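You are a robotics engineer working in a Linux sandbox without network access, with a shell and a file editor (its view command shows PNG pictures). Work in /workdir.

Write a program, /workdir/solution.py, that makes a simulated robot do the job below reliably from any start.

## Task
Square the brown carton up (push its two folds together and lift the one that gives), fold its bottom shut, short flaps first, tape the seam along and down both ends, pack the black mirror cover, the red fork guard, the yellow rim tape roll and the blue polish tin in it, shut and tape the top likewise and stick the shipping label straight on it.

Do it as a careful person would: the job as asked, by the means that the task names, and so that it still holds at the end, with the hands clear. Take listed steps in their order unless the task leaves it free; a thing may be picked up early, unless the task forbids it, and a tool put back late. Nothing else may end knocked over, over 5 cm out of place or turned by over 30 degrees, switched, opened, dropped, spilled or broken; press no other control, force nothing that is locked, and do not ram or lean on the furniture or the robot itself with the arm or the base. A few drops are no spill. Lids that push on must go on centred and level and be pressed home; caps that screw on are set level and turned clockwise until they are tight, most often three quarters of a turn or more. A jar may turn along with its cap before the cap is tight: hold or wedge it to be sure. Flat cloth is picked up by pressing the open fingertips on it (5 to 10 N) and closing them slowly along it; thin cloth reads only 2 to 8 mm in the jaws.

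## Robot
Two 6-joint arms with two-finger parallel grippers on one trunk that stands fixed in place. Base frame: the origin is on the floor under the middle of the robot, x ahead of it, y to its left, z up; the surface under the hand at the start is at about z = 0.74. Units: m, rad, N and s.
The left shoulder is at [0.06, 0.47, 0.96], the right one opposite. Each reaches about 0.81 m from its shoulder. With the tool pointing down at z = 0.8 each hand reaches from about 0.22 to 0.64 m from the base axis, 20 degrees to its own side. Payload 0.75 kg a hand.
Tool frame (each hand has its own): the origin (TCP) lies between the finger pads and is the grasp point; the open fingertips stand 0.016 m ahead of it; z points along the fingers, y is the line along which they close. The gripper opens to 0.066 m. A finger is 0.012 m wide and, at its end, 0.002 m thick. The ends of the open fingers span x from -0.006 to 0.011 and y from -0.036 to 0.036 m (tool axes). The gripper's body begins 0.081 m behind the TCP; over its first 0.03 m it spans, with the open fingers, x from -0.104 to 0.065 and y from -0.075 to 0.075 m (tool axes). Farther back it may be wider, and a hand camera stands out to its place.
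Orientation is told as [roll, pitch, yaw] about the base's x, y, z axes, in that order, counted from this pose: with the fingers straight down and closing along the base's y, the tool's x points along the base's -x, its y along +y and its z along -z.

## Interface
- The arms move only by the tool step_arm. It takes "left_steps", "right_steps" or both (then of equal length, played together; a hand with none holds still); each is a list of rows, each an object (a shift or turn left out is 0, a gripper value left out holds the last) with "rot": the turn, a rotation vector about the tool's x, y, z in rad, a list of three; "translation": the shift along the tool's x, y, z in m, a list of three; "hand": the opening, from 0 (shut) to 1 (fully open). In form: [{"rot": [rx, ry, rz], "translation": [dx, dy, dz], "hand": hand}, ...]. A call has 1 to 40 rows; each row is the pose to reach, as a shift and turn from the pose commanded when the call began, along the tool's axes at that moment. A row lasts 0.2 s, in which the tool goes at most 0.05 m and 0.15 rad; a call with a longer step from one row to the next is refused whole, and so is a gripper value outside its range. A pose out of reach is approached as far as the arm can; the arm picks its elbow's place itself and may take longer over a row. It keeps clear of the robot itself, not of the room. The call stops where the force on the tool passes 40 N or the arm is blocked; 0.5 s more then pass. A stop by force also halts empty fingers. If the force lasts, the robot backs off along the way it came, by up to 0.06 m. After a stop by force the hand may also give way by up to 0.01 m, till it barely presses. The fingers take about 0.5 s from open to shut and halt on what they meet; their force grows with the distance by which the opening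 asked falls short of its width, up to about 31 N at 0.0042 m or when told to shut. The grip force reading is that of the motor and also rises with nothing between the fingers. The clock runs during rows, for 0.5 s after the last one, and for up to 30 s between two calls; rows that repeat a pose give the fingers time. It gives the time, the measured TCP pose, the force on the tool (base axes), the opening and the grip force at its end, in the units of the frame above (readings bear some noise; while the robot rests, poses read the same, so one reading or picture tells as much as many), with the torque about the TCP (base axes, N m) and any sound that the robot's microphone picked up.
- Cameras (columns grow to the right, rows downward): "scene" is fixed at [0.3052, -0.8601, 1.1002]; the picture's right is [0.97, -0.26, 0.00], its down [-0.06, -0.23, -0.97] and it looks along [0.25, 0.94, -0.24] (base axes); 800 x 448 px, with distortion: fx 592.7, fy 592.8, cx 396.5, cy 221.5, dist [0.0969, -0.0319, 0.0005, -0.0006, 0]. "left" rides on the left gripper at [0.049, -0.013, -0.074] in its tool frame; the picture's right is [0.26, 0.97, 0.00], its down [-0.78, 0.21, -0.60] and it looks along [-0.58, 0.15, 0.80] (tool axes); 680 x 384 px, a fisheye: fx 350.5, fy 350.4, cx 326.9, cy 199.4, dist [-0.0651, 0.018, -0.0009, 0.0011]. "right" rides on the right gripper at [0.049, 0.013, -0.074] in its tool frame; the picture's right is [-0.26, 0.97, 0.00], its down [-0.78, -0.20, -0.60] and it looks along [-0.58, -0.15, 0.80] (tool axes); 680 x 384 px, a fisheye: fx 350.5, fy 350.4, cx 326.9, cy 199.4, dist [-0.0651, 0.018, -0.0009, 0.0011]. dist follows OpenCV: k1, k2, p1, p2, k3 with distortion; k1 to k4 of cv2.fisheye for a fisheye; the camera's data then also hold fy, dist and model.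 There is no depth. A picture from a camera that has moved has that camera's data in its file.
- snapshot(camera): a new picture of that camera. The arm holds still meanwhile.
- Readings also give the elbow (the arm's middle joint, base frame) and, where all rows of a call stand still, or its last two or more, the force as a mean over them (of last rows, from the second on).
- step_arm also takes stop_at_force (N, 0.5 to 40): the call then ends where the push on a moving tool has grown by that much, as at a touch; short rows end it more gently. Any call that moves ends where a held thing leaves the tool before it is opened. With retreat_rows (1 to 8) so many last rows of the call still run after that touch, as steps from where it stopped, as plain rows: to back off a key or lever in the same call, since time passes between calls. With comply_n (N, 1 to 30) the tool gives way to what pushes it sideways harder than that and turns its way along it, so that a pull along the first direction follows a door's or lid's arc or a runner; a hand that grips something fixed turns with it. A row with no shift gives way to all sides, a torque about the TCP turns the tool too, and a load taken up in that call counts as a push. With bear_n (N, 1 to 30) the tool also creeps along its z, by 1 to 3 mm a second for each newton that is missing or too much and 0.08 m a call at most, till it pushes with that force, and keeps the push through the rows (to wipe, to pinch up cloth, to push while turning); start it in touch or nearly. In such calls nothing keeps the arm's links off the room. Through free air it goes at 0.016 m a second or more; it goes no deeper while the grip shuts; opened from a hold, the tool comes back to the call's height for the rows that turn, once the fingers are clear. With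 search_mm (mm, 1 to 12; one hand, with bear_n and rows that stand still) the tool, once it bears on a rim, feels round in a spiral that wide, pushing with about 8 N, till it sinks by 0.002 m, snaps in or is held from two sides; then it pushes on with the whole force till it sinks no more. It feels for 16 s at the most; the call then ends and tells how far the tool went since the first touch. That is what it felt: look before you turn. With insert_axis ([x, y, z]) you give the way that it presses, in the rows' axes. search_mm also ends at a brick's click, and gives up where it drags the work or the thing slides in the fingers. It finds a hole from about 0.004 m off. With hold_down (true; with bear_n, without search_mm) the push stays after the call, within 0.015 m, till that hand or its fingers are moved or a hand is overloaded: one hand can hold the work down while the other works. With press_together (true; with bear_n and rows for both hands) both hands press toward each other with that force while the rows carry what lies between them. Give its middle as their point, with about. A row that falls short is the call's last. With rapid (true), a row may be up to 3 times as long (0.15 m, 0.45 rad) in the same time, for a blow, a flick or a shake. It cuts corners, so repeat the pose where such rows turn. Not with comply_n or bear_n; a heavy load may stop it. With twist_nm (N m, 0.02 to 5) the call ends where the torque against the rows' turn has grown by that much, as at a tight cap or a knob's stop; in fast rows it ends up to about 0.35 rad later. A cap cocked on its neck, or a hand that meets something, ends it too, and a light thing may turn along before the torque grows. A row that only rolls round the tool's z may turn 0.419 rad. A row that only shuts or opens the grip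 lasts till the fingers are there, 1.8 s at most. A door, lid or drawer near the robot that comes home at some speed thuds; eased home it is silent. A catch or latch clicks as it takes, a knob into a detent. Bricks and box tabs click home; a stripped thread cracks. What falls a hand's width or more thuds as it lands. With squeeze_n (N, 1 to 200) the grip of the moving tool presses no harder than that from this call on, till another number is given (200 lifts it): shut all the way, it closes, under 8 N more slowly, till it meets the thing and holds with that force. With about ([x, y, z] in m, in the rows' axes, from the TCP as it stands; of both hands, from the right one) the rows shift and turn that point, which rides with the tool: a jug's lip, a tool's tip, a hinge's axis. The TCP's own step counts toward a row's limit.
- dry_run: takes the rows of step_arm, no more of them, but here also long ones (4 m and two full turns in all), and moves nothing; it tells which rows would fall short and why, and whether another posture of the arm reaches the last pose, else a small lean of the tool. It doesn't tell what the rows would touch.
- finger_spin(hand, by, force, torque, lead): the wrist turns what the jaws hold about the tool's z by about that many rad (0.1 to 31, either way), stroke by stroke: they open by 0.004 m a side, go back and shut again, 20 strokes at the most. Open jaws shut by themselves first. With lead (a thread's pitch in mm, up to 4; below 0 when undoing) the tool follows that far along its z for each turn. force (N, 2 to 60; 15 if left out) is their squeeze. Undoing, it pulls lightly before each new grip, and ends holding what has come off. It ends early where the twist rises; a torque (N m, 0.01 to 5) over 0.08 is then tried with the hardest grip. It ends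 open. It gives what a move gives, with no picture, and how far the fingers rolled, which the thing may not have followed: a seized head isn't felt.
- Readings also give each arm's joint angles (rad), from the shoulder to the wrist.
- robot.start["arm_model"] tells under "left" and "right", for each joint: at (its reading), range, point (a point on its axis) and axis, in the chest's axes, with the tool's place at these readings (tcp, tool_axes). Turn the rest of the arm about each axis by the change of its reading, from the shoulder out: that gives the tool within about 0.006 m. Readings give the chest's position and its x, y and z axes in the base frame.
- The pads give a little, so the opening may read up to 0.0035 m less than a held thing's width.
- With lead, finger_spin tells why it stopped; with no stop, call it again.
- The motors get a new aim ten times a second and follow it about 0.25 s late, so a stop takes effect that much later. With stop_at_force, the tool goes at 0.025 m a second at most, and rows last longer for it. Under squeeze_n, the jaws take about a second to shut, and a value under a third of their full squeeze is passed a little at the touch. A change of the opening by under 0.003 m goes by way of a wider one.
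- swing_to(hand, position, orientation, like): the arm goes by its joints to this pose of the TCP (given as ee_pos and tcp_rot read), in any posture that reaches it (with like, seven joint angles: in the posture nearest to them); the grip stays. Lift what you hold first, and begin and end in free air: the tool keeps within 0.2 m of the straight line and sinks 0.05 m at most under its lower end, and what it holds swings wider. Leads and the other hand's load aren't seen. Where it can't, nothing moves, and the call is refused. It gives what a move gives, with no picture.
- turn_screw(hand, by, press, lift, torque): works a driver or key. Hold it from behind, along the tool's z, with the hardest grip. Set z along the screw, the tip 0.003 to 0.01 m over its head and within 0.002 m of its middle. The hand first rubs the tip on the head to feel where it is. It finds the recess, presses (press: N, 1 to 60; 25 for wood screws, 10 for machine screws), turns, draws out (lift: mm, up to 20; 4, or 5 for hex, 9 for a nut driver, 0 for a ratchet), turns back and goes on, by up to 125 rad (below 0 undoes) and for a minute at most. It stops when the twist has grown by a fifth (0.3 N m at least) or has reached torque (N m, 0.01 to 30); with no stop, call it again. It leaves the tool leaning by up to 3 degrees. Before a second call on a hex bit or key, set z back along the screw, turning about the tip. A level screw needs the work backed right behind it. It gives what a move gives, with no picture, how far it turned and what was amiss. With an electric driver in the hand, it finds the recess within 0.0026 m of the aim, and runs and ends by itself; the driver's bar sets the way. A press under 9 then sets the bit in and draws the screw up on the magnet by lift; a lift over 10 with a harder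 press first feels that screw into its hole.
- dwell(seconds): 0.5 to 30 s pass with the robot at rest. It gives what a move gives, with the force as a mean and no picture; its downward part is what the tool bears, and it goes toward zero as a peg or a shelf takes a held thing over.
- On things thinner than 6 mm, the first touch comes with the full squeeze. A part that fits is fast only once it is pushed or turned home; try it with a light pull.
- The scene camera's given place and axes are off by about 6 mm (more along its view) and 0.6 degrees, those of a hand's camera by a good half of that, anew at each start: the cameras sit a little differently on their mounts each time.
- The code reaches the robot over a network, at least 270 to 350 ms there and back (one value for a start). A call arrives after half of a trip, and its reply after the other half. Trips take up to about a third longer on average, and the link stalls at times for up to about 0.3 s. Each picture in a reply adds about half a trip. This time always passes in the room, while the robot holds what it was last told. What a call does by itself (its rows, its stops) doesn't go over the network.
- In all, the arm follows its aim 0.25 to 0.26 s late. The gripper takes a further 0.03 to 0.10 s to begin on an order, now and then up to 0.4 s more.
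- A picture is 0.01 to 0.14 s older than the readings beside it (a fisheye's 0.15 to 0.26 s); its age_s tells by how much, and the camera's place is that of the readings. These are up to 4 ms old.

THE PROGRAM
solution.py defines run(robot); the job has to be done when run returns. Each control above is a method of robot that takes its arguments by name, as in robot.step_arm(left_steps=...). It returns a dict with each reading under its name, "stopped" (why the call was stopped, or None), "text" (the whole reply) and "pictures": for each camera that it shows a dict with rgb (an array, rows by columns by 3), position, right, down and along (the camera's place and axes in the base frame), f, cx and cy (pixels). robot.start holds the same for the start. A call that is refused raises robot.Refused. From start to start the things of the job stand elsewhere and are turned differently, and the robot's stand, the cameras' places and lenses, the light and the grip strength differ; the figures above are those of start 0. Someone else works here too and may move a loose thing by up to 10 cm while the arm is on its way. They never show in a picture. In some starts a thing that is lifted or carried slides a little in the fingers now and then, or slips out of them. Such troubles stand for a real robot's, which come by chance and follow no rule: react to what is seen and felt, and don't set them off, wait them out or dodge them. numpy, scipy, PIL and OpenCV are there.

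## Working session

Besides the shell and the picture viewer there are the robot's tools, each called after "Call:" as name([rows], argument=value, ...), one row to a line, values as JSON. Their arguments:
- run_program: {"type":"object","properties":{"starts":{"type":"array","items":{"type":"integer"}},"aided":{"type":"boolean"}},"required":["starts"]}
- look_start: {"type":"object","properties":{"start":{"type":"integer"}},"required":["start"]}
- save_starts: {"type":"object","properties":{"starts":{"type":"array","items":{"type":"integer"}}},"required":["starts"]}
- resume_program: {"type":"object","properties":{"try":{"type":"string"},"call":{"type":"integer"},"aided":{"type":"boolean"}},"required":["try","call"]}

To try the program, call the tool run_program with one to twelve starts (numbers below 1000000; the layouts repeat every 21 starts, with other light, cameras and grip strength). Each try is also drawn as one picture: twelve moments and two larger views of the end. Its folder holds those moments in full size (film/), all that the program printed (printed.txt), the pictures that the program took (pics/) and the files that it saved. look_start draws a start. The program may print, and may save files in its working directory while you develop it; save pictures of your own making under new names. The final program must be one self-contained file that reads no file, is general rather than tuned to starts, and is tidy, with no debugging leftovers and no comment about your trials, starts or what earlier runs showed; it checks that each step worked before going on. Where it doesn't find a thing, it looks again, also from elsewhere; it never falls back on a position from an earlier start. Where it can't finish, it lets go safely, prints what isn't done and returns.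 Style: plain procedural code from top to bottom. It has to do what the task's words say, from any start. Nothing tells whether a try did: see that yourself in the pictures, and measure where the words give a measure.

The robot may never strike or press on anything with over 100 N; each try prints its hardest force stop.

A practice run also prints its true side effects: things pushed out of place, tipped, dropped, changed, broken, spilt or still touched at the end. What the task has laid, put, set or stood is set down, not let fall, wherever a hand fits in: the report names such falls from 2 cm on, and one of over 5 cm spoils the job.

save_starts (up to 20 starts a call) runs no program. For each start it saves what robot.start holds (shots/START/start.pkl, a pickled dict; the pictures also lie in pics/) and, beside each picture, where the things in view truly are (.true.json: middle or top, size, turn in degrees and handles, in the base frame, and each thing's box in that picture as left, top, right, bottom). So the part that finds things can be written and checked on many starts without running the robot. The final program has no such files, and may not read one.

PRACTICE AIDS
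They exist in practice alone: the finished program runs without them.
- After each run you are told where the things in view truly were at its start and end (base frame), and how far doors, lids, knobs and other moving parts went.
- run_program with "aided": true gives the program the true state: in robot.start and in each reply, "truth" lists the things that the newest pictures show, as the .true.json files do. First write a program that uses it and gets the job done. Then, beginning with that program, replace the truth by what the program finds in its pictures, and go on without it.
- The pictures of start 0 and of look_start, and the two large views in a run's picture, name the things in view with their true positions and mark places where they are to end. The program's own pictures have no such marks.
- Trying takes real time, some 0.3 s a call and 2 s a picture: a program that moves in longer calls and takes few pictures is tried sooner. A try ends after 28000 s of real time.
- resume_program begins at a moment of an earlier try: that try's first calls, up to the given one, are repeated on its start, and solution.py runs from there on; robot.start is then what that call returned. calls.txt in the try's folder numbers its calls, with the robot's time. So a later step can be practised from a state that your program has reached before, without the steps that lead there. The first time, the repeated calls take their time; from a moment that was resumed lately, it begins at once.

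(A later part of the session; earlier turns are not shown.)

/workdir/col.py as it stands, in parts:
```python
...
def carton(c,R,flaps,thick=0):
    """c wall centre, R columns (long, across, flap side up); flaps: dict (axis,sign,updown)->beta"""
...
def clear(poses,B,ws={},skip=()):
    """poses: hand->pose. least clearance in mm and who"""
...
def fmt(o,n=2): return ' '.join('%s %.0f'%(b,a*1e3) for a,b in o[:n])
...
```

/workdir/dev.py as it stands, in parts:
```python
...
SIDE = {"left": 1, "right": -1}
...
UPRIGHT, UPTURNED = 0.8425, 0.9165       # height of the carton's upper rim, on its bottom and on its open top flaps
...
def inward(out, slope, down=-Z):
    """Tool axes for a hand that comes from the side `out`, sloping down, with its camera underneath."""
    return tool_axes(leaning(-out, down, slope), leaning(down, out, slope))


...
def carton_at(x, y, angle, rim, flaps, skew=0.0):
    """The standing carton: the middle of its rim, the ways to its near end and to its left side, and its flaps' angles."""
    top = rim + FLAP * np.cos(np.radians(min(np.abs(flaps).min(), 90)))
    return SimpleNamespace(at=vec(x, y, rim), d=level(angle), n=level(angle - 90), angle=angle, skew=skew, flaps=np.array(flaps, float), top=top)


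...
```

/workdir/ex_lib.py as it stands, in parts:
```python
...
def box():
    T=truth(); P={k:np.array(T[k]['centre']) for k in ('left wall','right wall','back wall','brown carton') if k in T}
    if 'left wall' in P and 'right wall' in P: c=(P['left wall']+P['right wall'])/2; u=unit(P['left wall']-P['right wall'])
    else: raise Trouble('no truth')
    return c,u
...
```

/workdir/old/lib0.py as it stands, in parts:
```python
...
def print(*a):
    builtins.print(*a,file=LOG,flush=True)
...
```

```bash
    return CELL * (cv2.distanceTransform(free, cv2.DIST_L2, 5) - cv2.distanceTransform(1 - free, cv2.DIST_L2, 5))


def roomiest(free, places, corners, enough):
    """Of some places (x, y, heading), best first, the one that leaves an outline the most room, up to `enough`."""
    edge = np.concatenate([np.linspace(a, b, 16) for a, b in zip(corners, np.roll(corners, 1, axis=0))])

    def score(place):
        x, y = (edge @ turn(Z, place[2]).T)[:, :2].T + np.array(place)[:2, None]
        spare = free[np.searchsorted(MAP_X, x - CELL / 2), np.searchsorted(MAP_Y, y - CELL / 2)].min()
        return min(spare, enough) - 0.2 * np.linalg.norm(np.subtract(place, places[0]) * vec(1, 1, 0.002))
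    return max(places, key=score)


# ---------------------------------------------------------------- the other things

def is_black(tone):
    return (tone[..., 2] < -0.75) & (tone[..., 2] > HIDDEN)


def is_red(tone):
    return (tone[..., 0] > 1.1) & (tone[..., 1] > -0.1)


def is_yellow(tone):
    return (tone[..., 0] > 0.25) & (tone[..., 0] < 0.6) & (tone[..., 1] < -0.55) & (tone[..., 2] > HIDDEN)


def is_blue(tone):
    return (tone[..., 0] < 0.1) & (tone[..., 1] > 0.55)


def is_white(tone):
    return (np.hypot(tone[..., 0] - 0.25, tone[..., 1] - 0.14) < 0.15) & (tone[..., 2] > 0.05)


def is_tape(tone):
    return (tone[..., 0] > 0.52) & (tone[..., 0] < 1.1) & (tone[..., 1] < -0.28)


def spot(view, test, z, length, breadth):
    """The patch of this colour that has about this length and breadth, or None."""
    fitting = [p for p in patches(view, test, z) if -0.015 < p.length - length < 0.03 and -0.018 < p.width - breadth < 0.03]
    return min(fitting, key=lambda p: abs(p.length - length) + abs(p.width - breadth), default=None)


def spot_gun(view):
    """The tape gun lying on its side, by the red hub of its roll and its red handle, or None."""
    hub = spot(view, is_red, 0.794, 0.066, 0.066)
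    handles = [p for p in patches(view, is_red, 0.769) if 0.11 < p.length < 0.16 and p.width < 0.05]
    for handle in handles if hub else ():
        angle = heading(hub.at - handle.at) - heading(GUN_ROLL - GUN_HANDLE)
        if abs(np.linalg.norm((hub.at - handle.at)[:2]) - np.linalg.norm(GUN_ROLL - GUN_HANDLE)) < 0.012 and abs(wrap(heading(handle.along) - angle, 180)) < 10:
            return SimpleNamespace(at=vec(*hub.at[:2], 0.769) - turn(Z, angle) @ GUN_ROLL, angle=angle, handle=handle)
    return None


def seek(hand, what, spotter, places, distance):
    """Find a thing and measure it from close above: first where it was last seen, then from above each of some places."""
    known = next(filter(None, map(spotter, state.views[::-1])), None)
    targets = ([known.at] if known else []) + [vec(x, y, TABLE) for x, y in places]
    for k, target in enumerate(targets):
        far = distance if known and k == 0 else 0.38
        for _ in range(3):
            view, = look_at(target, {hand: heading(target - vec(0.06, 0.47 * SIDE[hand], 0))}, 80, far)
            state.views.append(view)
            thing = spotter(view)
            if not thing:
                break
            if far == distance and np.linalg.norm((thing.at - target)[:2]) < 0.03:
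                return thing
            target, far = thing.at, distance
    raise Trouble(f"the {what} was not found")


def still_there(view, patch):
    """Whether no bare table shows where a patch was."""
    inner = patch.at + 0.7 * (np.c_[patch.points, np.full(len(patch.points), patch.at[2])] - patch.at)
    tones = tones_at(view, inner)
    return len(tones) > 10 and (is_table(tones) & ~is_black(tones)).mean() < 0.1
E
python3 - <<'E'
s=open('src/a_base.py').read()
s=s.replace('''HIDDEN =''','''GUN_ROLL, GUN_ROLLER, GUN_HANDLE = np.array([[0.0345, 0.0095, 0], [0.1415, -0.049, 0], [-0.089, -0.018, 0]])    # x to its nose, z along its hub
GUN_WEIGHT = 3.7
HIDDEN =''')
open('src/a_base.py','w').write(s)
E
cat > src/d_steps.py <<'E'


# ---------------------------------------------------------------- squaring the carton

def fold_pose(s, place, angle, push, lift=0.0, gap=0.0):
    """A hand against the lying carton's left or right fold, when its walls are raised by `angle`."""
    u = level(place[2])
    foot = vec(place[0], place[1], TABLE) - 0.018 * np.cross(u, Z) + u * (0.15 * np.cos(np.radians(angle)) + 0.01 * np.sin(np.radians(angle)) - 0.174)
    left = foot + 0.21 * u + Z * np.interp(angle, [15, 30], [0.004, 0.007])
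    right = foot + 0.15 * leaning(-u, Z, angle) + 0.002 * Z
    force = s * push * unit(right - left)
    if s > 0:
        force = force - Z * np.interp(angle, [2, 10, 30], [2, 1, 0]) * (lift == 0)
        return *placed(BACK_EDGE, inward(u, np.interp(angle, [20, 70], [67, 48])), left + lift * Z + gap * u / 10), force
    return *placed(BACK_EDGE, inward(-u, np.interp(angle, [10, 20, 40], [62, 66, 76])), right + lift * Z - gap * u), force


def diagonal(angle):
    """How far apart the two folds are when the walls are raised by `angle`."""
    return 2 * np.linalg.norm(LONG * X + SHORT * level(angle))


def corner_pose(s, middle, line, angle, tipped, slope, push, gap=0.0):
    """A hand at one of the two folds, the carton held between them along `line` and tipped about that."""
    out = s * level(line)
    R = inward(out, slope, turn(level(line), tipped) @ -Z)
    return *placed(BACK_EDGE, R, middle + out * (diagonal(angle) / 2 - 0.003 + gap)), -out * push


def slant(angle):
    """By how much the line through the two folds is turned from the long walls."""
    return heading(LONG * X + SHORT * level(angle))


def stand_up(place, stand):
    """Push the folds of the lying carton together, lift it between them and stand it on its top flaps."""
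    for _ in range(4):
        angle = max(place[3], 2)
        travel_both(lambda s, *stage: fold_pose(s, place, *stage), (angle, 0, 0.12, 0.015), (angle, 0), (30, 0))
        both(lambda s: fold_pose(s, place, angle, 0, 0.04, 0.015), (), grip=dict.fromkeys(SIDE, 0.75), rest=1)
        checked = fit_lying([see(hand) for hand in SIDE], place)
        if checked is not None and np.linalg.norm((checked - place)[:2]) < 0.006:
            break
        place = find_lying(place)
        if place is None:
            return False
    raising = [(a, min(16, 4 / np.sin(np.radians(a)))) for a in (8, 15, 20, 30) if a > angle]
    lifted = vec(place[0], place[1], TABLE + 0.08) - 0.018 * level(place[2] - 90)
    high = vec(stand[0], stand[1], TABLE + 0.2)
    tipping = [(high, stand[2], 60 + a / 3, a, 35 - a / 6, 5) for a in range(15, 91, 15)]
    return (both(lambda s, *stage: fold_pose(s, place, *stage), (angle, 0, 0.02, 0.015), (angle, 0, 0, 0.015), (angle, 0), (angle, 6), pace=0.008)
            and both(lambda s, *stage: fold_pose(s, place, *stage), *raising, (max(angle, 30), 8), pace=0.012, rest=1)
            and both(corner_pose, (lifted, place[2], max(angle + 5, 45), 0, 55, 6), pace=0.012)
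            and both(corner_pose, (high, stand[2], 60, 0, 35, 6), *tipping, pace=0.015)
            and both(corner_pose, (vec(stand[0], stand[1], TABLE + 0.146), stand[2], 90, 90, 20, 4), pace=0.012))


def overbend(middle, line, angle):
    """Push the standing carton's folds together past square, so that it springs back to square, and let go."""
    both(corner_pose, (middle, line, angle - 6, 90, 20, 4), pace=0.008, rest=5)
    both(corner_pose, (middle, line, 80, 90, 20, 0.5), (middle, line, 80, 90, 20, 0, 0.02), pace=0.008)
    both(corner_pose, (middle + 0.04 * Z, line, 80, 90, 20, 0, 0.06))


def square_up(place, stand):
    """Square the carton up and stand it on its top flaps. Gives it as it stands."""
    place, bend = np.r_[place, 2], 129
    for _ in range(3):
        stand_up(place, stand)
        overbend(vec(stand[0], stand[1], TABLE + 0.146), stand[2], bend)
        box = find_standing(carton_at(stand[0], stand[1], stand[2] - slant(90) + 180, UPTURNED, [0] * 4))
        if box:
            break
        state.box = None
        place = find_lying(place)
        if place is None:
            raise Trouble("the carton was lost while it was squared up")
    else:
        raise Trouble("the carton does not open")
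    for _ in range(3):
        if abs(box.skew) < 5:
            return box
        middle, line = vec(*box.at[:2], TABLE + 0.146), wrap(box.angle + slant(90 + box.skew), 180) % 180
        bend = min(bend - box.skew, 134) if box.skew < 0 else 100
        travel_both(corner_pose, (middle + 0.04 * Z, line, 70, 90, 20, 0, 0.06), (middle, line, bend, 90, 20, 0))
        both(corner_pose, (middle, line, 90 + box.skew, 90, 20, 0, 0.02), (middle, line, 90 + box.skew, 90, 20, 2), pace=0.012, grip=dict.fromkeys(SIDE, 0.75))
        overbend(middle, line, bend)
        box = refind(box)
    raise Trouble("the carton does not stay square")


def bring_to(box, site):
    """Turn and shift the empty carton to the site, by its standing left flap."""
    def pose(share, lift):
        n = level(box.angle + share * wrap(site[2] - box.angle) - 90)
        at = box.at + share * (vec(site[0], site[1], box.at[2]) - box.at)
        return at + n * (SHORT + CARD / 2) + Z * (0.0545 + lift), tool_axes(-Z, np.cross(Z, n))

    for _ in range(3):
        if np.linalg.norm(box.at[:2] - site[:2]) < 0.012 and abs(wrap(site[2] - box.angle)) < 4:
            return box
        park("right")
        travel("left", pose(0, 0.06), pose(0, 0), pose(1, 0))
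        move("left", pose(0, 0), grip=1, pace=0.02)
        set_grip("left", 0)
        move("left", *[pose(share, 0.002) for share in (0.25, 0.5, 0.75, 1)], pose(1, 0), pace=0.012)
        set_grip("left", 1)
        move("left", pose(1, 0.06))
        box = refind(carton_at(*site, box.at[2], box.flaps))
    raise Trouble("the carton could not be brought to its place")


# ---------------------------------------------------------------- flaps

def splay_pose(s, box, angle, radius, push, lift=0.0):
    """A shut hand against the inside of a long flap that leans out by `angle`."""
    out = s * box.n
    point = box.at + out * SHORT + radius * leaning(Z, out, angle) + lift * Z
    return *placed(BACK_EDGE, inward(out, np.interp(angle, [-8, 20], [70, 75])) @ ROLLED, point), push * leaning(out, -Z, angle)


def splay(box):
    """Bend the long flaps out of the way."""
    stages = [(box, -8, 0.06, 0, 0.06), (box, -8, 0.06, 0), (box, 5, 0.058, 1), (box, 20, 0.055, 2), (box, 35, 0.053, 3),
              (box, 50, 0.05, 3), (box, 65, 0.05, 3), (box, 78, 0.05, 3)]
    go({hand: [aim(hand)] for hand in SIDE}, dict.fromkeys(SIDE, 0), rest=2)
    travel_both(splay_pose, *stages)
    both(splay_pose, *stages[1:], pace=0.012, rest=10)
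    both(splay_pose, (box, 55, 0.055, 0), (box, 35, 0.06, 0), (box, 25, 0.07, 0), (box, 25, 0.07, 0, 0.05), pace=0.015)
    box = refind(box, [0, 0, -37, -37])
    if box.flaps[2:].max() > -20:
        raise Trouble("the long flaps do not stay open")
    return box


def flap_pose(hinge, out, angle, radius, slope, push):
    """A shut hand on the outside of a flap that is folded in by `angle`."""
    face = leaning(out, Z, angle)
    edge = CAMERA_EDGE if angle > slope else BACK_EDGE
    point = hinge + (radius + CAMERA_EDGE[0] - edge[0]) * leaning(Z, -out, angle) + CARD * face
    return *placed(edge, inward(out, slope), point), -push * face


def short_flap_pose(s, box, angle, press, lift=0.0):
    """The left hand on the near short flap, from its end; the right hand on the far one, from the side."""
    out, push = s * box.d, press * np.interp(angle, [0, 25], [1, 3])
    hinge = box.at + out * LONG + 0.02 * box.n + (lift - CARD) * Z
    if s > 0:
        return flap_pose(hinge, out, angle, 0.048, np.interp(angle, [0, 115, 140], [45, 50, 63]), push)
    R = turn(np.cross(Z, out), np.interp(angle, [0, 90, 140], [28, 12, 0])) @ inward(-box.n, 65)
    point = hinge + np.interp(angle, [45, 90], [0.06, 0.054]) * leaning(Z, -out, angle) + CARD * leaning(out, Z, angle)
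    return *placed(CAMERA_EDGE + 0.002 * np.sign(R[:, 1] @ -out) * Y, R, point), -push * leaning(out, Z, angle)


def long_flap_pose(s, box, angle, press, lift=0.0, gap=0.0):
    hinge = box.at + s * box.n * (SHORT + gap) + lift * Z
    return flap_pose(hinge, s * box.n, angle, 0.05, 45, press * np.interp(angle, [-40, 0], [1, 4]))


def fold_short_flaps(box):
    """Press the short flaps well past level and hold them there, so that they stay down. Tells whether they went."""
    stages = [(box, angle, 1) for angle in (*range(0, 90, 15), *np.linspace(90, 143, 5))]
    go({hand: [aim(hand)] for hand in SIDE}, dict.fromkeys(SIDE, 0), rest=2)
    travel_both(short_flap_pose, (box, -17, 0, 0.05), *stages)
    went = both(short_flap_pose, (box, -15, 0), *stages, pace=0.01, rest=1) and max(map(lag, SIDE)) < 0.012
    if went:
        state.robot.dwell(seconds=30)
    both(short_flap_pose, *[(box, angle, 0) for angle in range(130, 59, -14)], (box, 60, 0, 0.06), pace=0.012)
    return went


def fold_long_flaps(box):
    """Press the long flaps flat over the short ones and hold them there. Tells whether they went."""
    stages = [(box, angle, 1) for angle in (-40, -20, *range(0, 91, 15))]
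    travel_both(long_flap_pose, (box, -55, 0, 0.1, 0.05), *stages)
    both(long_flap_pose, (box, -55, 0, 0, 0.05), (box, -55, 0))
    went = both(long_flap_pose, *stages[:5], pace=0.01, rest=1) and max(map(lag, SIDE)) < 0.015
    went = went and both(long_flap_pose, *stages[5:], pace=0.008, rest=1) and max(map(lag, SIDE)) < 0.012
    if went:
        state.robot.dwell(seconds=30)
        both(long_flap_pose, *[(box, angle, 0) for angle in (75, 60, 45)], pace=0.01)
    both(long_flap_pose, (box, 30, 0), (box, 30, 0, 0.06, 0.03), pace=0.015)
    return went


def fold_flaps(box):
    """Fold the short flaps and then the long ones, which stay up a little till they are taped."""
    for _ in range(3):
        if fold_short_flaps(box):
            box = refind(box, [88, 88, *box.flaps[2:]])
            if fold_long_flaps(box):
                box = refind(box, [88, 88, 52, 52])
                if box.flaps[2:].min() > 35:
                    return box
        box = splay(refind(box))
    raise Trouble("the flaps do not fold")


# ---------------------------------------------------------------- turning the carton over

def hug_pose(s, middle, n, turned, push, gap=0.0):
    """A hand against the middle of a long wall. The left one turns the carton, the right one is the pivot."""
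    turned *= s > 0
    slope = 40 - 0.4 * turned
    R = inward(s * n, slope, turn(n, -turned) @ -Z) @ ROLLED
    edge = TIP + (CAMERA_EDGE - TIP) * np.clip(slope / 10, -1, 1)
    return *placed(edge, R, middle + s * n * (SHORT + CARD + gap)), -s * n * push + 0.4 * Z * (middle[2] > 0.9)


def turn_over(box, site):
    """Turn the carton from its top flaps onto its taped bottom."""
    held, n = box.at - 0.0625 * Z, level(site[2] - 90)
    high, low = vec(site[0] + 0.012, site[1] + 0.025, 0.94), vec(site[0], site[1], UPRIGHT - 0.037)
    stages = [(held + 0.09 * Z, box.n, 0, 0, 0.07), (held, box.n, 0, 0, 0.02), (held, box.n, 0, 6)]
    stages += [(high, n, turned, 6) for turned in range(0, 181, 15)] + [(low + 0.02 * Z, n, 180, 6), (low, n, 180, 6)]
    travel_both(hug_pose, *stages)
    both(hug_pose, stages[1], grip={"left": 1, "right": 0})
    both(hug_pose, stages[2], pace=0.008)
    both(hug_pose, stages[3], pace=0.015)
    both(hug_pose, *stages[4:-2])
    both(hug_pose, *stages[-2:], pace=0.01, rest=1)
    both(hug_pose, (low, n, 180, 0, 0.02), (low + 0.14 * Z, n, 180, 0, 0.06), pace=0.015)
    return refind(carton_at(*site, UPRIGHT, [0] * 4))
E
cat > src/e_tape.py <<'E'


# ---------------------------------------------------------------- taping

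def gun_grasp(gun, slope, lift=0.0, load=0.0, along=-0.036):
    """The right hand on the handle of the gun as it lies on the table."""
    R = turn(Z, gun.angle)
    return gun.at + R @ vec(along, GUN_HANDLE[1], lift - 0.006), R @ inward(-X, slope) @ ROLLED, load * Z


def gun_frame(box, along, height, lean, side=0.0, cant=0.0):
    """The gun's roller and axes over the seam: so far from the far end and above the flaps, its handle leaning ahead."""
    nose = -leaning(Z, box.d, lean)
    roller = box.at + (along - LONG - CARD) * box.d + (height + CARD / 2) * Z + side * box.n
    return roller, np.column_stack([nose, np.cross(-box.n, nose), -box.n]) @ turn(Y, cant)


def gun_pose(held, frame, push=0 * Z):
    """The hand's pose that puts the gun into a frame with its roller pushing; `held` is the hand's pose in the gun's frame."""
    roller, axes = frame
    tcp, weight = roller + axes @ (held[0] - GUN_ROLLER), GUN_WEIGHT * Z
    return tcp, axes @ held[1], np.r_[push + weight, np.cross(roller - tcp, push) + np.cross(axes @ (0.03 * X - held[0]), weight)]


def settled_grip():
    """The hand's pose in the gun's frame, once the gun has swung in the fingers till its handle rests on the hand."""
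    return vec(-0.0515, -0.0175, -0.0205), inward(-X, 42.5) @ ROLLED


def holds_gun():
    return width("right") > 0.012


def take_gun(box):
    """Find the gun and lift it. Gives where it lay."""
    for _ in range(4):
        gun = seek("right", "tape gun", spot_gun, [(0.38, -0.27), (0.3, -0.36), (0.48, -0.36), (0.3, -0.14), (0.5, -0.14), (0.38, 0.1)], 0.3)
        later = [gun_pose(settled_grip(), gun_frame(box, *stage)) for stage in ((-0.04, 0.06, 0), (0, -0.05, 0), (0.24, -0.01, 58))]
        travel("right", gun_grasp(gun, 80, 0.09), gun_grasp(gun, 80), gun_grasp(gun, 80, 0.2), *later)
        move("right", gun_grasp(gun, 80, 0.07), grip=1, rest=1)
        if not still_there(see("right"), gun.handle):
            continue
        move("right", gun_grasp(gun, 80), pace=0.012)
        set_grip("right", 0, squeeze_n=12)
        if holds_gun():
            move("right", gun_grasp(gun, 80, 0.04, 2), gun_grasp(gun, 80, 0.15, GUN_WEIGHT), pace=0.012, rest=2)
        set_grip("right", 0, squeeze_n=200)
        if holds_gun():
            return gun
        set_grip("right", 1)
    raise Trouble("the tape gun could not be picked up")


def return_gun(gun):
    """Lay the gun down where it lay."""
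    move("right", gun_grasp(gun, 70, 0.22, GUN_WEIGHT, -0.04), gun_grasp(gun, 70, 0.11, GUN_WEIGHT, -0.04))
    set_grip("right", 0, squeeze_n=14)
    move("right", gun_grasp(gun, 72, 0.02, 2, -0.04), gun_grasp(gun, 72, 0, 0, -0.04), pace=0.01, rest=1)
    set_grip("right", 1, squeeze_n=200)
    move("right", gun_grasp(gun, 72, 0.15, 0, -0.04))


def sight_gun(frame):
    """The hand's pose in the gun's frame as the left camera sees it, the gun being about in `frame`, or None."""
    def moved(x):
        axes = frame[1] @ turn(Y, x[2])
        return frame[0] + frame[1] @ vec(x[0], 0, x[1]), axes

    def shape(x):
        roller, axes = moved(x)
        roll, nose = drum(GUN_ROLL, 0.053, 0.024), drum(GUN_ROLLER, 0.0125, 0.024)
        return [roller + (solid - GUN_ROLLER) @ axes.T for solid in (roll, np.vstack([nose, drum(GUN_ROLL - 0.04 * Y, 0.012, 0.024)]))]

    view = see("left")
    for shift in (0, 0.025, -0.025):
        x, agreeing = fit_shape([view], shape, [0, shift, np.degrees(-shift / 0.19)], [0.015, 0.02, 5], is_tape)
        if agreeing > 0.6:
            (roller, axes), (tcp, R) = moved(x), where("right")
            return GUN_ROLLER + axes.T @ (tcp - roller), axes.T @ R
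    return None


def straddle_pose(box, lift, push=0.0, along=0.06, yaw=0.0):
    """The open left hand on both long flaps, astride the seam near the near end."""
    return *placed(CAMERA_EDGE, inward(level(box.angle + yaw), 50), box.at + along * box.d + (lift + CARD / 2) * Z), -push * Z


def steady_pose(box, lift, push=0.0, side=0.055):
    """The open left hand on the left flap, clear of the gun's way."""
    return *placed(CAMERA_EDGE, inward(box.n, 35), box.at + side * box.n + (lift + CARD / 2) * Z), -push * Z


def lay_tape(box):
    """Roll one strip up the far end, along the seam and down the near end, and cut it, while the left hand holds the carton."""
    def roll(*stages, pace=0.01):
        poses = [gun_pose(held, gun_frame(box, *stage), push) for push, *stage in stages]
        return move("right", *poses, pace=pace, rest=2) and holds_gun()

    held, free, d, end = settled_grip(), 0 * Z, box.d, 2 * (LONG + CARD)
    travel("left", straddle_pose(box, 0.11), straddle_pose(box, 0), steady_pose(box, 0))
    move("left", straddle_pose(box, 0.06), grip=1)
    move("left", straddle_pose(box, 0, 3), straddle_pose(box, 0, 16), pace=0.012)
    over = (-0.035, 0.035, 6)
    laid = roll((free, -0.04, 0.09, 0, -0.08), (free, *over), pace=0.03)
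    for _ in range(2):
        seen = laid and sight_gun(gun_frame(box, *over))
        held, laid = seen or held, bool(seen)
        laid = laid and roll((free, *over))
    laid = (laid and roll((free, -0.03, -0.046, 0), pace=0.02)
            and roll((5 * d, 0.005, -0.042, 0), (5 * d, 0.005, 0, 2), (free, 0.008, 0.004, 4), (free, 0.008, 0.022, 6), (free, 0.018, 0.02, 6))
            and roll((d - 5 * Z, 0.02, 0.013, 6), (-5 * Z, 0.08, 0.013, 8)))
    move("left", straddle_pose(box, 0), straddle_pose(box, 0.03, 0, 0.08), pace=0.01)
    if laid:
        move("left", shifted(straddle_pose(box, 0.04, 0, 0.06, -45), 0.09 * box.n), steady_pose(box, 0.03, 0, 0.07))
        move("left", steady_pose(box, 0), steady_pose(box, 0, 18), pace=0.012)
        laid = (roll((-5 * Z, 0.15, 0.013, 40), (-5 * Z, end - 0.03, 0.013, 58, 0.003), (-5 * Z, end - 0.003, 0.013, 58, 0.003))
                and roll((-Z, end + 0.028, 0.014, 58, 0.005), (free, end + 0.028, -0.008, 58, 0.007, CANT))
                and roll((-4.5 * d, end + 0.008, -0.008, 58, 0.007, CANT), (-4.5 * d, end + 0.008, -0.041, 58, 0.005, CANT))
                and roll((-4.5 * d, end + 0.008, -0.041, 36, 0.005, CANT))
                and roll((free, end + 0.035, -0.041, 36, 0.005, CANT), (free, end + 0.035, 0.05, 36)))
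        move("left", steady_pose(box, 0), steady_pose(box, 0.1, 0, 0.12))
    if not laid:
        move("right", (*shifted(aim("right"), 0.09 * Z), GUN_WEIGHT * Z * holds_gun()), pace=0.015)
    move("right", (*shifted(aim("right"), -0.2 * box.n + 0.04 * Z), GUN_WEIGHT * Z * holds_gun()))


CANT = 4


def shows_tape(view, middles, across):
    """Whether a strip through these points is more orange than the card beside it, nearly all the way."""
    pixels = np.array([project(view, middles + v * across) for v in (-0.05, -0.012, -0.006, 0.006, 0.012, 0.05)])
    tone = sample(view.tone, pixels, -9.0)
    orange = tone[..., 0] - tone[..., 1]
    seen = (tone[..., 2] > HIDDEN).all(0)
    return seen.mean() > 0.5 and (np.median(orange[1:-1], 0) > np.minimum(orange[0], orange[-1]) + 0.15)[seen].mean() > 0.85


def is_taped(box):
    """Look whether tape runs along the seam and down both ends."""
    if box.flaps[2:].min() < 80:
        return False
    for hand, s, azimuth in (("left", 1, -65), ("right", -1, 135)):
        end = box.at + s * box.d * (LONG + CARD)
        view, = look_at(end - s * 0.02 * box.d, {hand: azimuth}, 52, 0.24)
        if not (shows_tape(view, np.linspace(end - 0.008 * Z, end - 0.03 * Z, 12), box.n)
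                and shows_tape(view, np.linspace(end - s * 0.008 * box.d, box.at, 30) + CARD / 2 * Z, box.n)):
            return False
    return True


def tape_seam(box):
    """Tape the folded flaps shut and put the gun back."""
    for _ in range(4):
        gun = take_gun(box)
        state.gun_home = state.gun_home or gun
        lay_tape(box)
        if holds_gun():
            return_gun(state.gun_home)
        box = refind(box, [90, 90, 80, 80])
        if is_taped(box):
            return box
    raise Trouble("the tape does not lie along the seam and down both ends")
E
cat > src/f_pack.py <<'E'


# ---------------------------------------------------------------- packing

def clearance(pose, points):
    """How far the hand stays from some points."""
    local = (points - pose[0]) @ pose[1]
    return min(np.linalg.norm(np.maximum(np.maximum(low - local, local - high), 0), axis=1).min() for low, high in HAND_BLOCKS)


def plan_grasp(box, thing, offset, ways, placing):
    """The poses that take a thing off the table: the grasp, drawn back along the fingers, and high above."""
    solids = standing_shape(np.r_[box.at[:2], box.angle, 0, box.flaps], box.at[2])
    points = np.concatenate([np.linspace(a, b, 12) for solid in solids for a, b in combinations(solid, 2)])
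    plans = []
    for lean, x in product((20, 30, 40), ways):
        grasp = vec(*(thing.at - offset * x)[:2], TABLE + 0.022), inward(x, 90 - lean)
        back = shifted(grasp, -0.08 * grasp[1][:, 2])
        poses = [grasp, back, (vec(*back[0][:2], 0.96), back[1])]
        clear = min(clearance(between(a, b, t), points) for a, b in zip(poses, poses[1:]) for t in (0, 0.3, 0.6))
        plans.append((min(clear, 0.02) * 5 + min(room("left", poses + placing)[0], 0.15) - 0.002 * lean + 0.001 * (x @ box.n), poses))
    return max(plans, key=lambda plan: plan[0])[1]


def pack_one(box, name, test, size, offset, along, roll, height):
    """Take one thing off the table and set it down in the carton, `along` from its middle toward the near end."""
    R = turn(box.n, roll) @ inward(box.n, 70)
    inside = vec(*box.at[:2], height) + along * box.d - 0.025 * box.n
    above = inside - 0.25 * along * box.d
    placing = [(vec(*above[:2], 0.96), R), (above + 0.01 * Z, R), (inside, R)]
    places = [(0.34, 0.34), (0.5, 0.44), (0.56, 0.25), (0.36, 0.52), (0.62, 0.08), (0.66, 0.42), (0.3, 0.2), (0.42, 0.22), (0.55, 0.56)]
    for _ in range(5):
        thing = seek("left", name, lambda view: spot(view, test, TABLE + size[2] / 2, *size[:2]), places, 0.22)
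        ways = [thing.along, -thing.along] if offset else [level(a) for a in range(0, 360, 20)]
        grasp, back, high = plan_grasp(box, thing, offset, ways, placing)
        travel("left", high, back, grasp, back, high, *placing)
        move("left", back, grip=1, rest=1)
        if not still_there(see("left"), thing):
            continue
        move("left", grasp, pace=0.01, rest=1)
        set_grip("left", 0, squeeze_n=15)
        if (width("left") > 0.015 and move("left", back, pace=0.015) and move("left", high, placing[0]) and width("left") > 0.015
                and move("left", *placing[1:], pace=0.015, rest=1) and width("left") > 0.015 and lag("left") < 0.01):
            set_grip("left", min(1.0, (width("left") + 0.012) / OPENING), squeeze_n=200)
            move("left", shifted(placing[1], 0.01 * Z), placing[0], pace=0.02)
            return
        if width("left") > 0.015:
            move("left", (vec(*aim("left")[0][:2], 0.96), aim("left")[1]), high, back, grasp, pace=0.02)
        set_grip("left", 1, squeeze_n=200)
    raise Trouble(f"the {name} could not be put in")


def pack(box):
    """Put the long things across the carton's ends, the roll between them and the tin on the roll."""
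    park("right")
    pack_one(box, "mirror cover", is_black, (0.102, 0.049, 0.03), 0.012, 0.042, 12, 0.779)
    pack_one(box, "fork guard", is_red, (0.13, 0.042, 0.025), 0.024, -0.06, -25, 0.778)
    pack_one(box, "rim tape roll", is_yellow, (0.056, 0.056, 0.02), 0.0, -0.01, 0, 0.776)
    pack_one(box, "polish tin", is_blue, (0.056, 0.056, 0.028), 0.0, -0.01, 0, 0.792)
    return refind(box)


# ---------------------------------------------------------------- the label

def tab_pose(point, along, slope):
    """The right fingertips at a point, pointing along the label and closing from above and below."""
    return placed(TIP, tool_axes(leaning(along, -Z, slope), np.cross(Z, along)), point)


def spot_label(view):
    return spot(view, is_white, 0.815, 0.114, 0.076)


def take_label(laying):
    """Pinch the end of the label that stands out of its feeder and lift it off."""
    for _ in range(3):
        label = seek("right", "label", spot_label, [(0.58, -0.22), (0.68, -0.24), (0.56, -0.34), (0.56, -0.1), (0.45, -0.25)], 0.24)
        along = label.along * np.sign(label.along[0])
        front, inside, high = (tab_pose(label.at + (u - 0.057) * along + z * Z, along, 40) for u, z in ((-0.015, 0.003), (0.012, 0.003), (0, 0.14)))
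        travel("right", shifted(front, 0.07 * Z), front, inside, high, laying)
        move("right", shifted(front, 0.05 * Z), grip=0.5, rest=1)
        if is_white(tones_at(see("right"), label.at + 0.7 * (np.c_[label.points, [0.815] * len(label.points)] - label.at))).mean() < 0.5:
            continue
        move("right", front, inside, pace=0.008, rest=1)
        set_grip("right", 0)
        return move("right", shifted(inside, 0.04 * Z), high, pace=0.008)
    raise Trouble("the label could not be taken")


def held_label(x, pose):
    """Corners of the label in the hand; x holds how far it stands out, its shift to the side, its turn and how it droops."""
    tip, side, along = pose[0] + pose[1] @ TIP, pose[1][:, 0], pose[1][:, 2]
    along, side = leaning(along, side, x[2]), leaning(side, -along, x[2])
    down = np.cross(along, side) * np.sign(np.cross(along, side) @ -Z)
    start = tip + x[1] * side
    return np.array([start + x[0] * t * leaning(along, down, x[3] * t ** 0.5) + s * 0.038 * side for t in (0.15, 0.55, 1) for s in (1, -1)])


def dab_pose(box, point, lift, push=0.0):
    """The left fingertips on the label, one beside the other along the seam."""
    return *placed(CAMERA_EDGE, inward(box.n, 65), point + lift * Z), -push * Z


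def stick_label(box):
    """Lay the label along the right long flap, its far end first, and press it on all over."""
    middle, along = box.at - 0.036 * box.n + CARD / 2 * Z, -box.d
    hover = tab_pose(middle - 0.025 * along + 0.105 * Z, along, 32)
    park("left")
    for _ in range(3):
        take_label(hover)
        move("right", hover, rest=1)
        views = look_at(middle + 0.02 * along + 0.06 * Z, {"left": box.angle + 130}, 50, 0.24)
        x, agreeing = fit_shape(views, lambda x: [held_label(x, where("right"))], [0.107, 0, 0, 13], [0.006, 0.01, 5, 2], is_white)
        if agreeing > 0.6:
            break
        set_grip("right", 1)
    else:
        raise Trouble("the label does not stay in the fingers")

    def laying(height, back=0.0):
        reach = np.sqrt((x[0] - 0.001) ** 2 - min(height, 0.072) ** 2) + back
        point = middle + (0.057 - reach) * along - x[1] * np.cross(Z, along) + height * Z
        return placed(TIP, tab_pose(point, along, 32)[1] @ turn(Y, -x[2]), point)

    far = middle + 0.035 * along
    travel("left", dab_pose(box, far + 0.09 * box.n, 0.08), dab_pose(box, far, 0))
    move("right", *[laying(height) for height in (0.09, 0.075, 0.06, 0.045, 0.025, 0.012)], pace=0.008, rest=1)
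    move("left", dab_pose(box, far, 0.03), grip=0)
    move("left", dab_pose(box, far, 0), dab_pose(box, far, 0, 5), pace=0.012, rest=1)
    set_grip("right", 0.15)
    move("right", laying(0.016, 0.015), laying(0.032, 0.035), pace=0.006)
    move("right", laying(0.12, 0.08))
    move("left", dab_pose(box, far, 0), dab_pose(box, far, 0.02), pace=0.012)
    park("right")
    move("left", dab_pose(box, middle, 0.02), grip=0.4)
    spots = [middle + u * along + v * box.n for v in (0, -0.026, 0.026) for u in (0.029, 0, -0.029)]
    move("left", *[dab_pose(box, at, *stage) for at in spots for stage in ((0.015,), (0, 1), (0, 7), (0, 7), (0,), (0.015,))], pace=0.012)
    view, = look_at(middle, {"left": -70}, 70, 0.26)
    label = spot(view, is_white, middle[2], 0.114, 0.076)
    if not label or np.linalg.norm(label.at - middle) > 0.03 or abs(label.along @ box.n) > 0.1:
        raise Trouble("the label does not lie straight on the carton")
E
cat > src/g_run.py <<'E'


# ---------------------------------------------------------------- the job

def choose_places(place):
    """Where to stand the carton up, and where to fold, tape and pack it, clear of the other things."""
    free = free_table(place)
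    bent = np.array([a * LONG * X + b * SHORT * level(130) for a, b in ((1, 1), (1, -1), (-1, -1), (-1, 1))]) @ turn(Z, -slant(130)).T
    square = np.array([vec(a * LONG, b * SHORT, 0) for a, b in ((1, 1), (1, -1), (-1, -1), (-1, 1))])
    stand = roomiest(free, list(product((0.36, 0.35, 0.37), (0.02, 0, -0.02, 0.04, 0.06), (90, 80, 100))), bent, 0.025)
    site = roomiest(free, list(product((0.365, 0.355, 0.375), (-0.02, -0.03, -0.01, 0), (160, 155))), square, 0.05)
    return np.array(stand), np.array(site)


def let_go():
    """Lay the gun down if it is still held, and take the hands clear."""
    if state.gun_home and holds_gun() and width("right") < 0.03:
        return_gun(state.gun_home)
    for hand in SIDE:
        set_grip(hand, 1, squeeze_n=200)
        park(hand)


def run(robot):
    begin(robot)
    state.gun_home = None
    left_to_do = ["squaring up", "folding the bottom", "taping the bottom", "packing", "folding the top", "taping the top", "labelling"]
    try:
        place = calibrate()
        stand, site = choose_places(place)
        box = square_up(place, stand)
        left_to_do.pop(0)
        box = fold_flaps(splay(bring_to(box, site)))
        left_to_do.pop(0)
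        box = tape_seam(box)
        left_to_do.pop(0)
        box = pack(splay(bring_to(turn_over(box, site), site)))
        left_to_do.pop(0)
        box = fold_flaps(box)
        left_to_do.pop(0)
        box = tape_seam(box)
        left_to_do.pop(0)
        stick_label(box)
    except (Trouble, robot.Refused) as trouble:
        print(f"Stopped: {trouble}. Not done: {', '.join(left_to_do)}.")
    let_go()
E
sed -i 's/from itertools import product/from itertools import combinations, product/' src/a_base.py
cat src/[a-y]*.py src/z_dev.py > dev.py
cat > scan.py <<'E'
from dev import *
state.arm={h:SimpleNamespace(load=[]) for h in SIDE}; state.box=None
def rm(hand,P):
    q=room(hand,P)[1]; p=np.array(joint_path(hand,P,q)); r=np.minimum(p-JOINT_RANGE[:,0],JOINT_RANGE[:,1]-p).min(0)
    return '%5.2f/%d s%.1f'%(r.min(),r.argmin()+1,np.abs(p[:,4]).min())
def B(pose,st): return ' '.join(rm(h,[pose(s,*x) for x in st]) for h,s in SIDE.items())
if __name__=='__main__':
  for site in ((0.365,-0.02,160),(0.355,-0.03,155),(0.375,0,160),(0.375,-0.03,160),(0.355,0,155)):
    for rim in (UPTURNED,UPRIGHT):
        b=carton_at(*site,rim,[0]*4); end=0.217
        print(site,rim,'short',B(short_flap_pose,[(b,-17,0,0.05)]+[(b,a,1) for a in range(0,144,13)]),'long',B(long_flap_pose,[(b,-55,0,0.1,0.05)]+[(b,a,1) for a in range(-55,91,15)]),
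          'splay',B(splay_pose,[(b,-8,0.06,0,0.06),(b,-8,0.06,0),(b,78,0.05,3)]),
          'gun',rm('right',[gun_pose(settled_grip(),gun_frame(b,*s)) for s in ((-0.04,0.09,0,-0.08),(-0.035,0.035,6),(-0.03,-0.046,0),(0.02,0.013,6),(0.15,0.013,40),(end+0.028,-0.008,58),(end+0.008,-0.041,58),(end+0.008,-0.041,36))]),
          'hold',rm('left',[straddle_pose(b,0.11),straddle_pose(b,0),steady_pose(b,0)]))
E
python3 scan.py
```

```text
(0.365, -0.02, 160) 0.9165 short  0.77/2 s0.8 -0.13/3 s0.9 long  0.64/2 s1.1  0.82/3 s0.4 splay  0.50/3 s1.3  0.21/6 s0.9 gun  0.15/3 s0.8 hold  0.65/2 s0.2
(0.365, -0.02, 160) 0.8425 short  0.64/2 s0.6 -0.09/3 s0.7 long  0.54/2 s1.0  0.71/3 s0.3 splay  0.62/2 s1.1  0.24/6 s0.7 gun  0.55/2 s0.6 hold  0.52/2 s0.0
(0.355, -0.03, 155) 0.9165 short  0.78/2 s0.7  0.16/3 s0.8 long  0.60/2 s1.1  0.74/3 s0.3 splay  0.39/3 s1.3  0.08/6 s0.9 gun  0.53/3 s0.8 hold  0.60/2 s0.2
(0.355, -0.03, 155) 0.8425 short  0.64/2 s0.6  0.42/2 s0.6 long  0.50/2 s1.0  0.62/3 s0.2 splay  0.57/2 s1.1  0.11/6 s0.7 gun  0.47/2 s0.6 hold  0.47/2 s0.1
(0.375, 0, 160) 0.9165 short  0.81/2 s0.7 -0.13/3 s0.9 long  0.65/5 s1.1  0.89/3 s0.4 splay  0.56/3 s1.3  0.19/6 s1.0 gun -0.13/3 s0.8 hold  0.66/2 s0.2
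(0.375, 0, 160) 0.8425 short  0.67/2 s0.6 -0.13/3 s0.7 long  0.55/2 s1.0  0.78/2 s0.3 splay  0.64/2 s1.1  0.23/6 s0.7 gun  0.49/3 s0.6 hold  0.52/2 s0.1
(0.375, -0.03, 160) 0.9165 short  0.73/2 s0.8 -0.13/3 s0.9 long  0.60/2 s1.1  0.83/3 s0.4 splay  0.36/3 s1.3  0.25/6 s0.9 gun  0.06/3 s0.8 hold  0.61/2 s0.2
(0.375, -0.03, 160) 0.8425 short  0.60/2 s0.6 -0.13/3 s0.7 long  0.49/2 s1.0  0.71/3 s0.3 splay  0.56/2 s1.1  0.28/6 s0.7 gun  0.58/2 s0.6 hold  0.34/6 s0.0
(0.355, 0, 155) 0.9165 short  0.86/2 s0.7 -0.13/3 s0.8 long  0.58/5 s1.1  0.82/3 s0.3 splay  0.56/5 s1.3  0.04/6 s0.9 gun  0.35/3 s0.9 hold  0.65/2 s0.2
(0.355, 0, 155) 0.8425 short  0.71/2 s0.5  0.32/2 s0.7 long  0.56/2 s1.0  0.70/3 s0.1 splay  0.64/2 s1.1  0.05/6 s0.7 gun  0.36/2 s0.6 hold  0.52/2 s0.1
```

```bash
cd /workdir; python3 - <<'E'
s=open('src/d_steps.py').read()
s=s.replace("np.interp(angle, [0, 90, 140], [28, 12, 0])) @ inward(-box.n, 65)","np.interp(angle, [0, 90, 140], [24, 12, 0])) @ inward(-box.n, np.interp(angle, [0, 75], [50, 65]))")
open('src/d_steps.py','w').write(s)
s=open('src/g_run.py').read()
s=s.replace("(0.365, 0.355, 0.375), (-0.02, -0.03, -0.01, 0), (160, 155)","(0.362, 0.355, 0.37), (-0.02, -0.03, -0.01, 0), (158, 155)")
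open('src/g_run.py','w').write(s)
E
cat src/[a-y]*.py src/z_dev.py > dev.py; sed -i 's/((0.365,-0.02,160),.*):$/((0.362,-0.02,158),(0.37,0,158),(0.375,0.005,162)):/' scan.py; python3 scan.py | cut -c1-80,130-; python3 - <<'E'
from scan import *
import col
for rim in (UPRIGHT,UPTURNED):
  b=carton_at(0.362,-0.02,158,rim,[0]*4)
  for a,l in ((-17,0.05),(-15,0),(0,0),(30,0),(60,0),(90,0),(115,0),(143,0),(60,0.06)):
    Bx=col.carton(b.at-0.0505*Z,np.column_stack([b.d,b.n,Z]),{(0,1):max(a,0) if l==0 else (0 if a<0 else 85),(0,-1):max(a,0) if l==0 else (0 if a<0 else 85),(1,1):-30,(1,-1):-30})
    o=col.clear({h:short_flap_pose(s,b,a,0,l) for h,s in SIDE.items()},Bx)
    print(a,l,col.fmt(o,5))
E
```

```text
(0.362, -0.02, 158) 0.9165 short  0.78/2 s0.7  0.58/2 s0.8 long  0.63/2 s1.1  0.32/3 s0.8 hold  0.63/2 s0.2
(0.362, -0.02, 158) 0.8425 short  0.65/2 s0.6  0.47/2 s0.7 long  0.53/2 s1.0  0.50/2 s0.6 hold  0.50/2 s0.0
(0.37, 0, 158) 0.9165 short  0.83/2 s0.7  0.46/3 s0.9 long  0.62/5 s1.1  0.87/3 s0.9 hold  0.65/2 s0.2
(0.37, 0, 158) 0.8425 short  0.69/2 s0.6  0.41/2 s0.7 long  0.55/2 s1.0  0.75/3 s0.6 hold  0.52/2 s0.1
(0.375, 0.005, 162) 0.9165 short  0.81/2 s0.7  0.14/3 s0.9 long  0.68/5 s1.1  0.13/3 s0.8 hold  0.69/2 s0.2
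(0.375, 0.005, 162) 0.8425 short  0.68/2 s0.6  0.36/2 s0.8 long  0.58/2 s0.9  0.39/3 s0.6 hold  0.55/2 s0.0
-17 0.05 r.finger/flap0-1 44 l.finger/flap0+1 45 r.cam/flap0-1 63 r.cam/flap1-1 80 r.rail/flap0-1 94
-15 0 r.finger/flap0-1 10 r.cam/flap0-1 17 l.finger/flap0+1 20 r.cam/flap1-1 44 r.rail/flap0-1 48
0 0 r.finger/flap0-1 -1 l.finger/flap0+1 5 r.cam/flap0-1 14 r.cam/flap1-1 42 r.rail/flap0-1 44
30 0 r.finger/flap0-1 3 l.finger/flap0+1 11 r.cam/flap0-1 28 r.cam/flap1-1 44 l.finger/wall0+1 50
60 0 r.finger/flap0-1 9 l.finger/flap0+1 12 r.cam/flap1-1 43 l.finger/wall0+1 43 r.cam/flap0-1 43
90 0 r.finger/flap0-1 9 l.finger/flap0+1 10 l.rail/flap1+1 25 l.finger/wall0+1 31 r.cam/flap1-1 33
115 0 r.finger/flap0-1 6 l.finger/flap0+1 6 l.finger/wall0+1 14 l.rail/flap1+1 16 r.finger/wall0-1 21
143 0 r.finger/flap0-1 1 r.finger/wall0-1 2 l.finger/wall0+1 3 l.finger/flap0+1 3 l.rail/flap1+1 9
60 0.06 Lbracket/Rrail 68 l.finger/flap1+1 80 r.cam/flap1-1 81 l.rail/flap1+1 88 l.finger/flap0+1 90
-17 0.05 r.finger/flap0-1 44 l.finger/flap0+1 45 r.cam/flap0-1 63 r.cam/flap1-1 80 r.rail/flap0-1 94
-15 0 r.finger/flap0-1 10 r.cam/flap0-1 17 l.finger/flap0+1 20 r.cam/flap1-1 44 r.rail/flap0-1 48
0 0 r.finger/flap0-1 -1 l.finger/flap0+1 5 r.cam/flap0-1 14 r.cam/flap1-1 42 r.rail/flap0-1 44
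30 0 r.finger/flap0-1 3 l.finger/flap0+1 11 r.cam/flap0-1 28 r.cam/flap1-1 44 l.finger/wall0+1 50
60 0 r.finger/flap0-1 9 l.finger/flap0+1 12 r.cam/flap1-1 43 l.finger/wall0+1 43 r.cam/flap0-1 43
90 0 r.finger/flap0-1 9 l.finger/flap0+1 10 l.rail/flap1+1 25 l.finger/wall0+1 31 r.cam/flap1-1 33
115 0 r.finger/flap0-1 6 l.finger/flap0+1 6 l.finger/wall0+1 14 l.rail/flap1+1 16 r.finger/wall0-1 21
143 0 r.finger/flap0-1 1 r.finger/wall0-1 2 l.finger/wall0+1 3 l.finger/flap0+1 3 l.rail/flap1+1 9
60 0.06 Lbracket/Rrail 68 l.finger/flap1+1 80 r.cam/flap1-1 81 l.rail/flap1+1 88 l.finger/flap0+1 90
```

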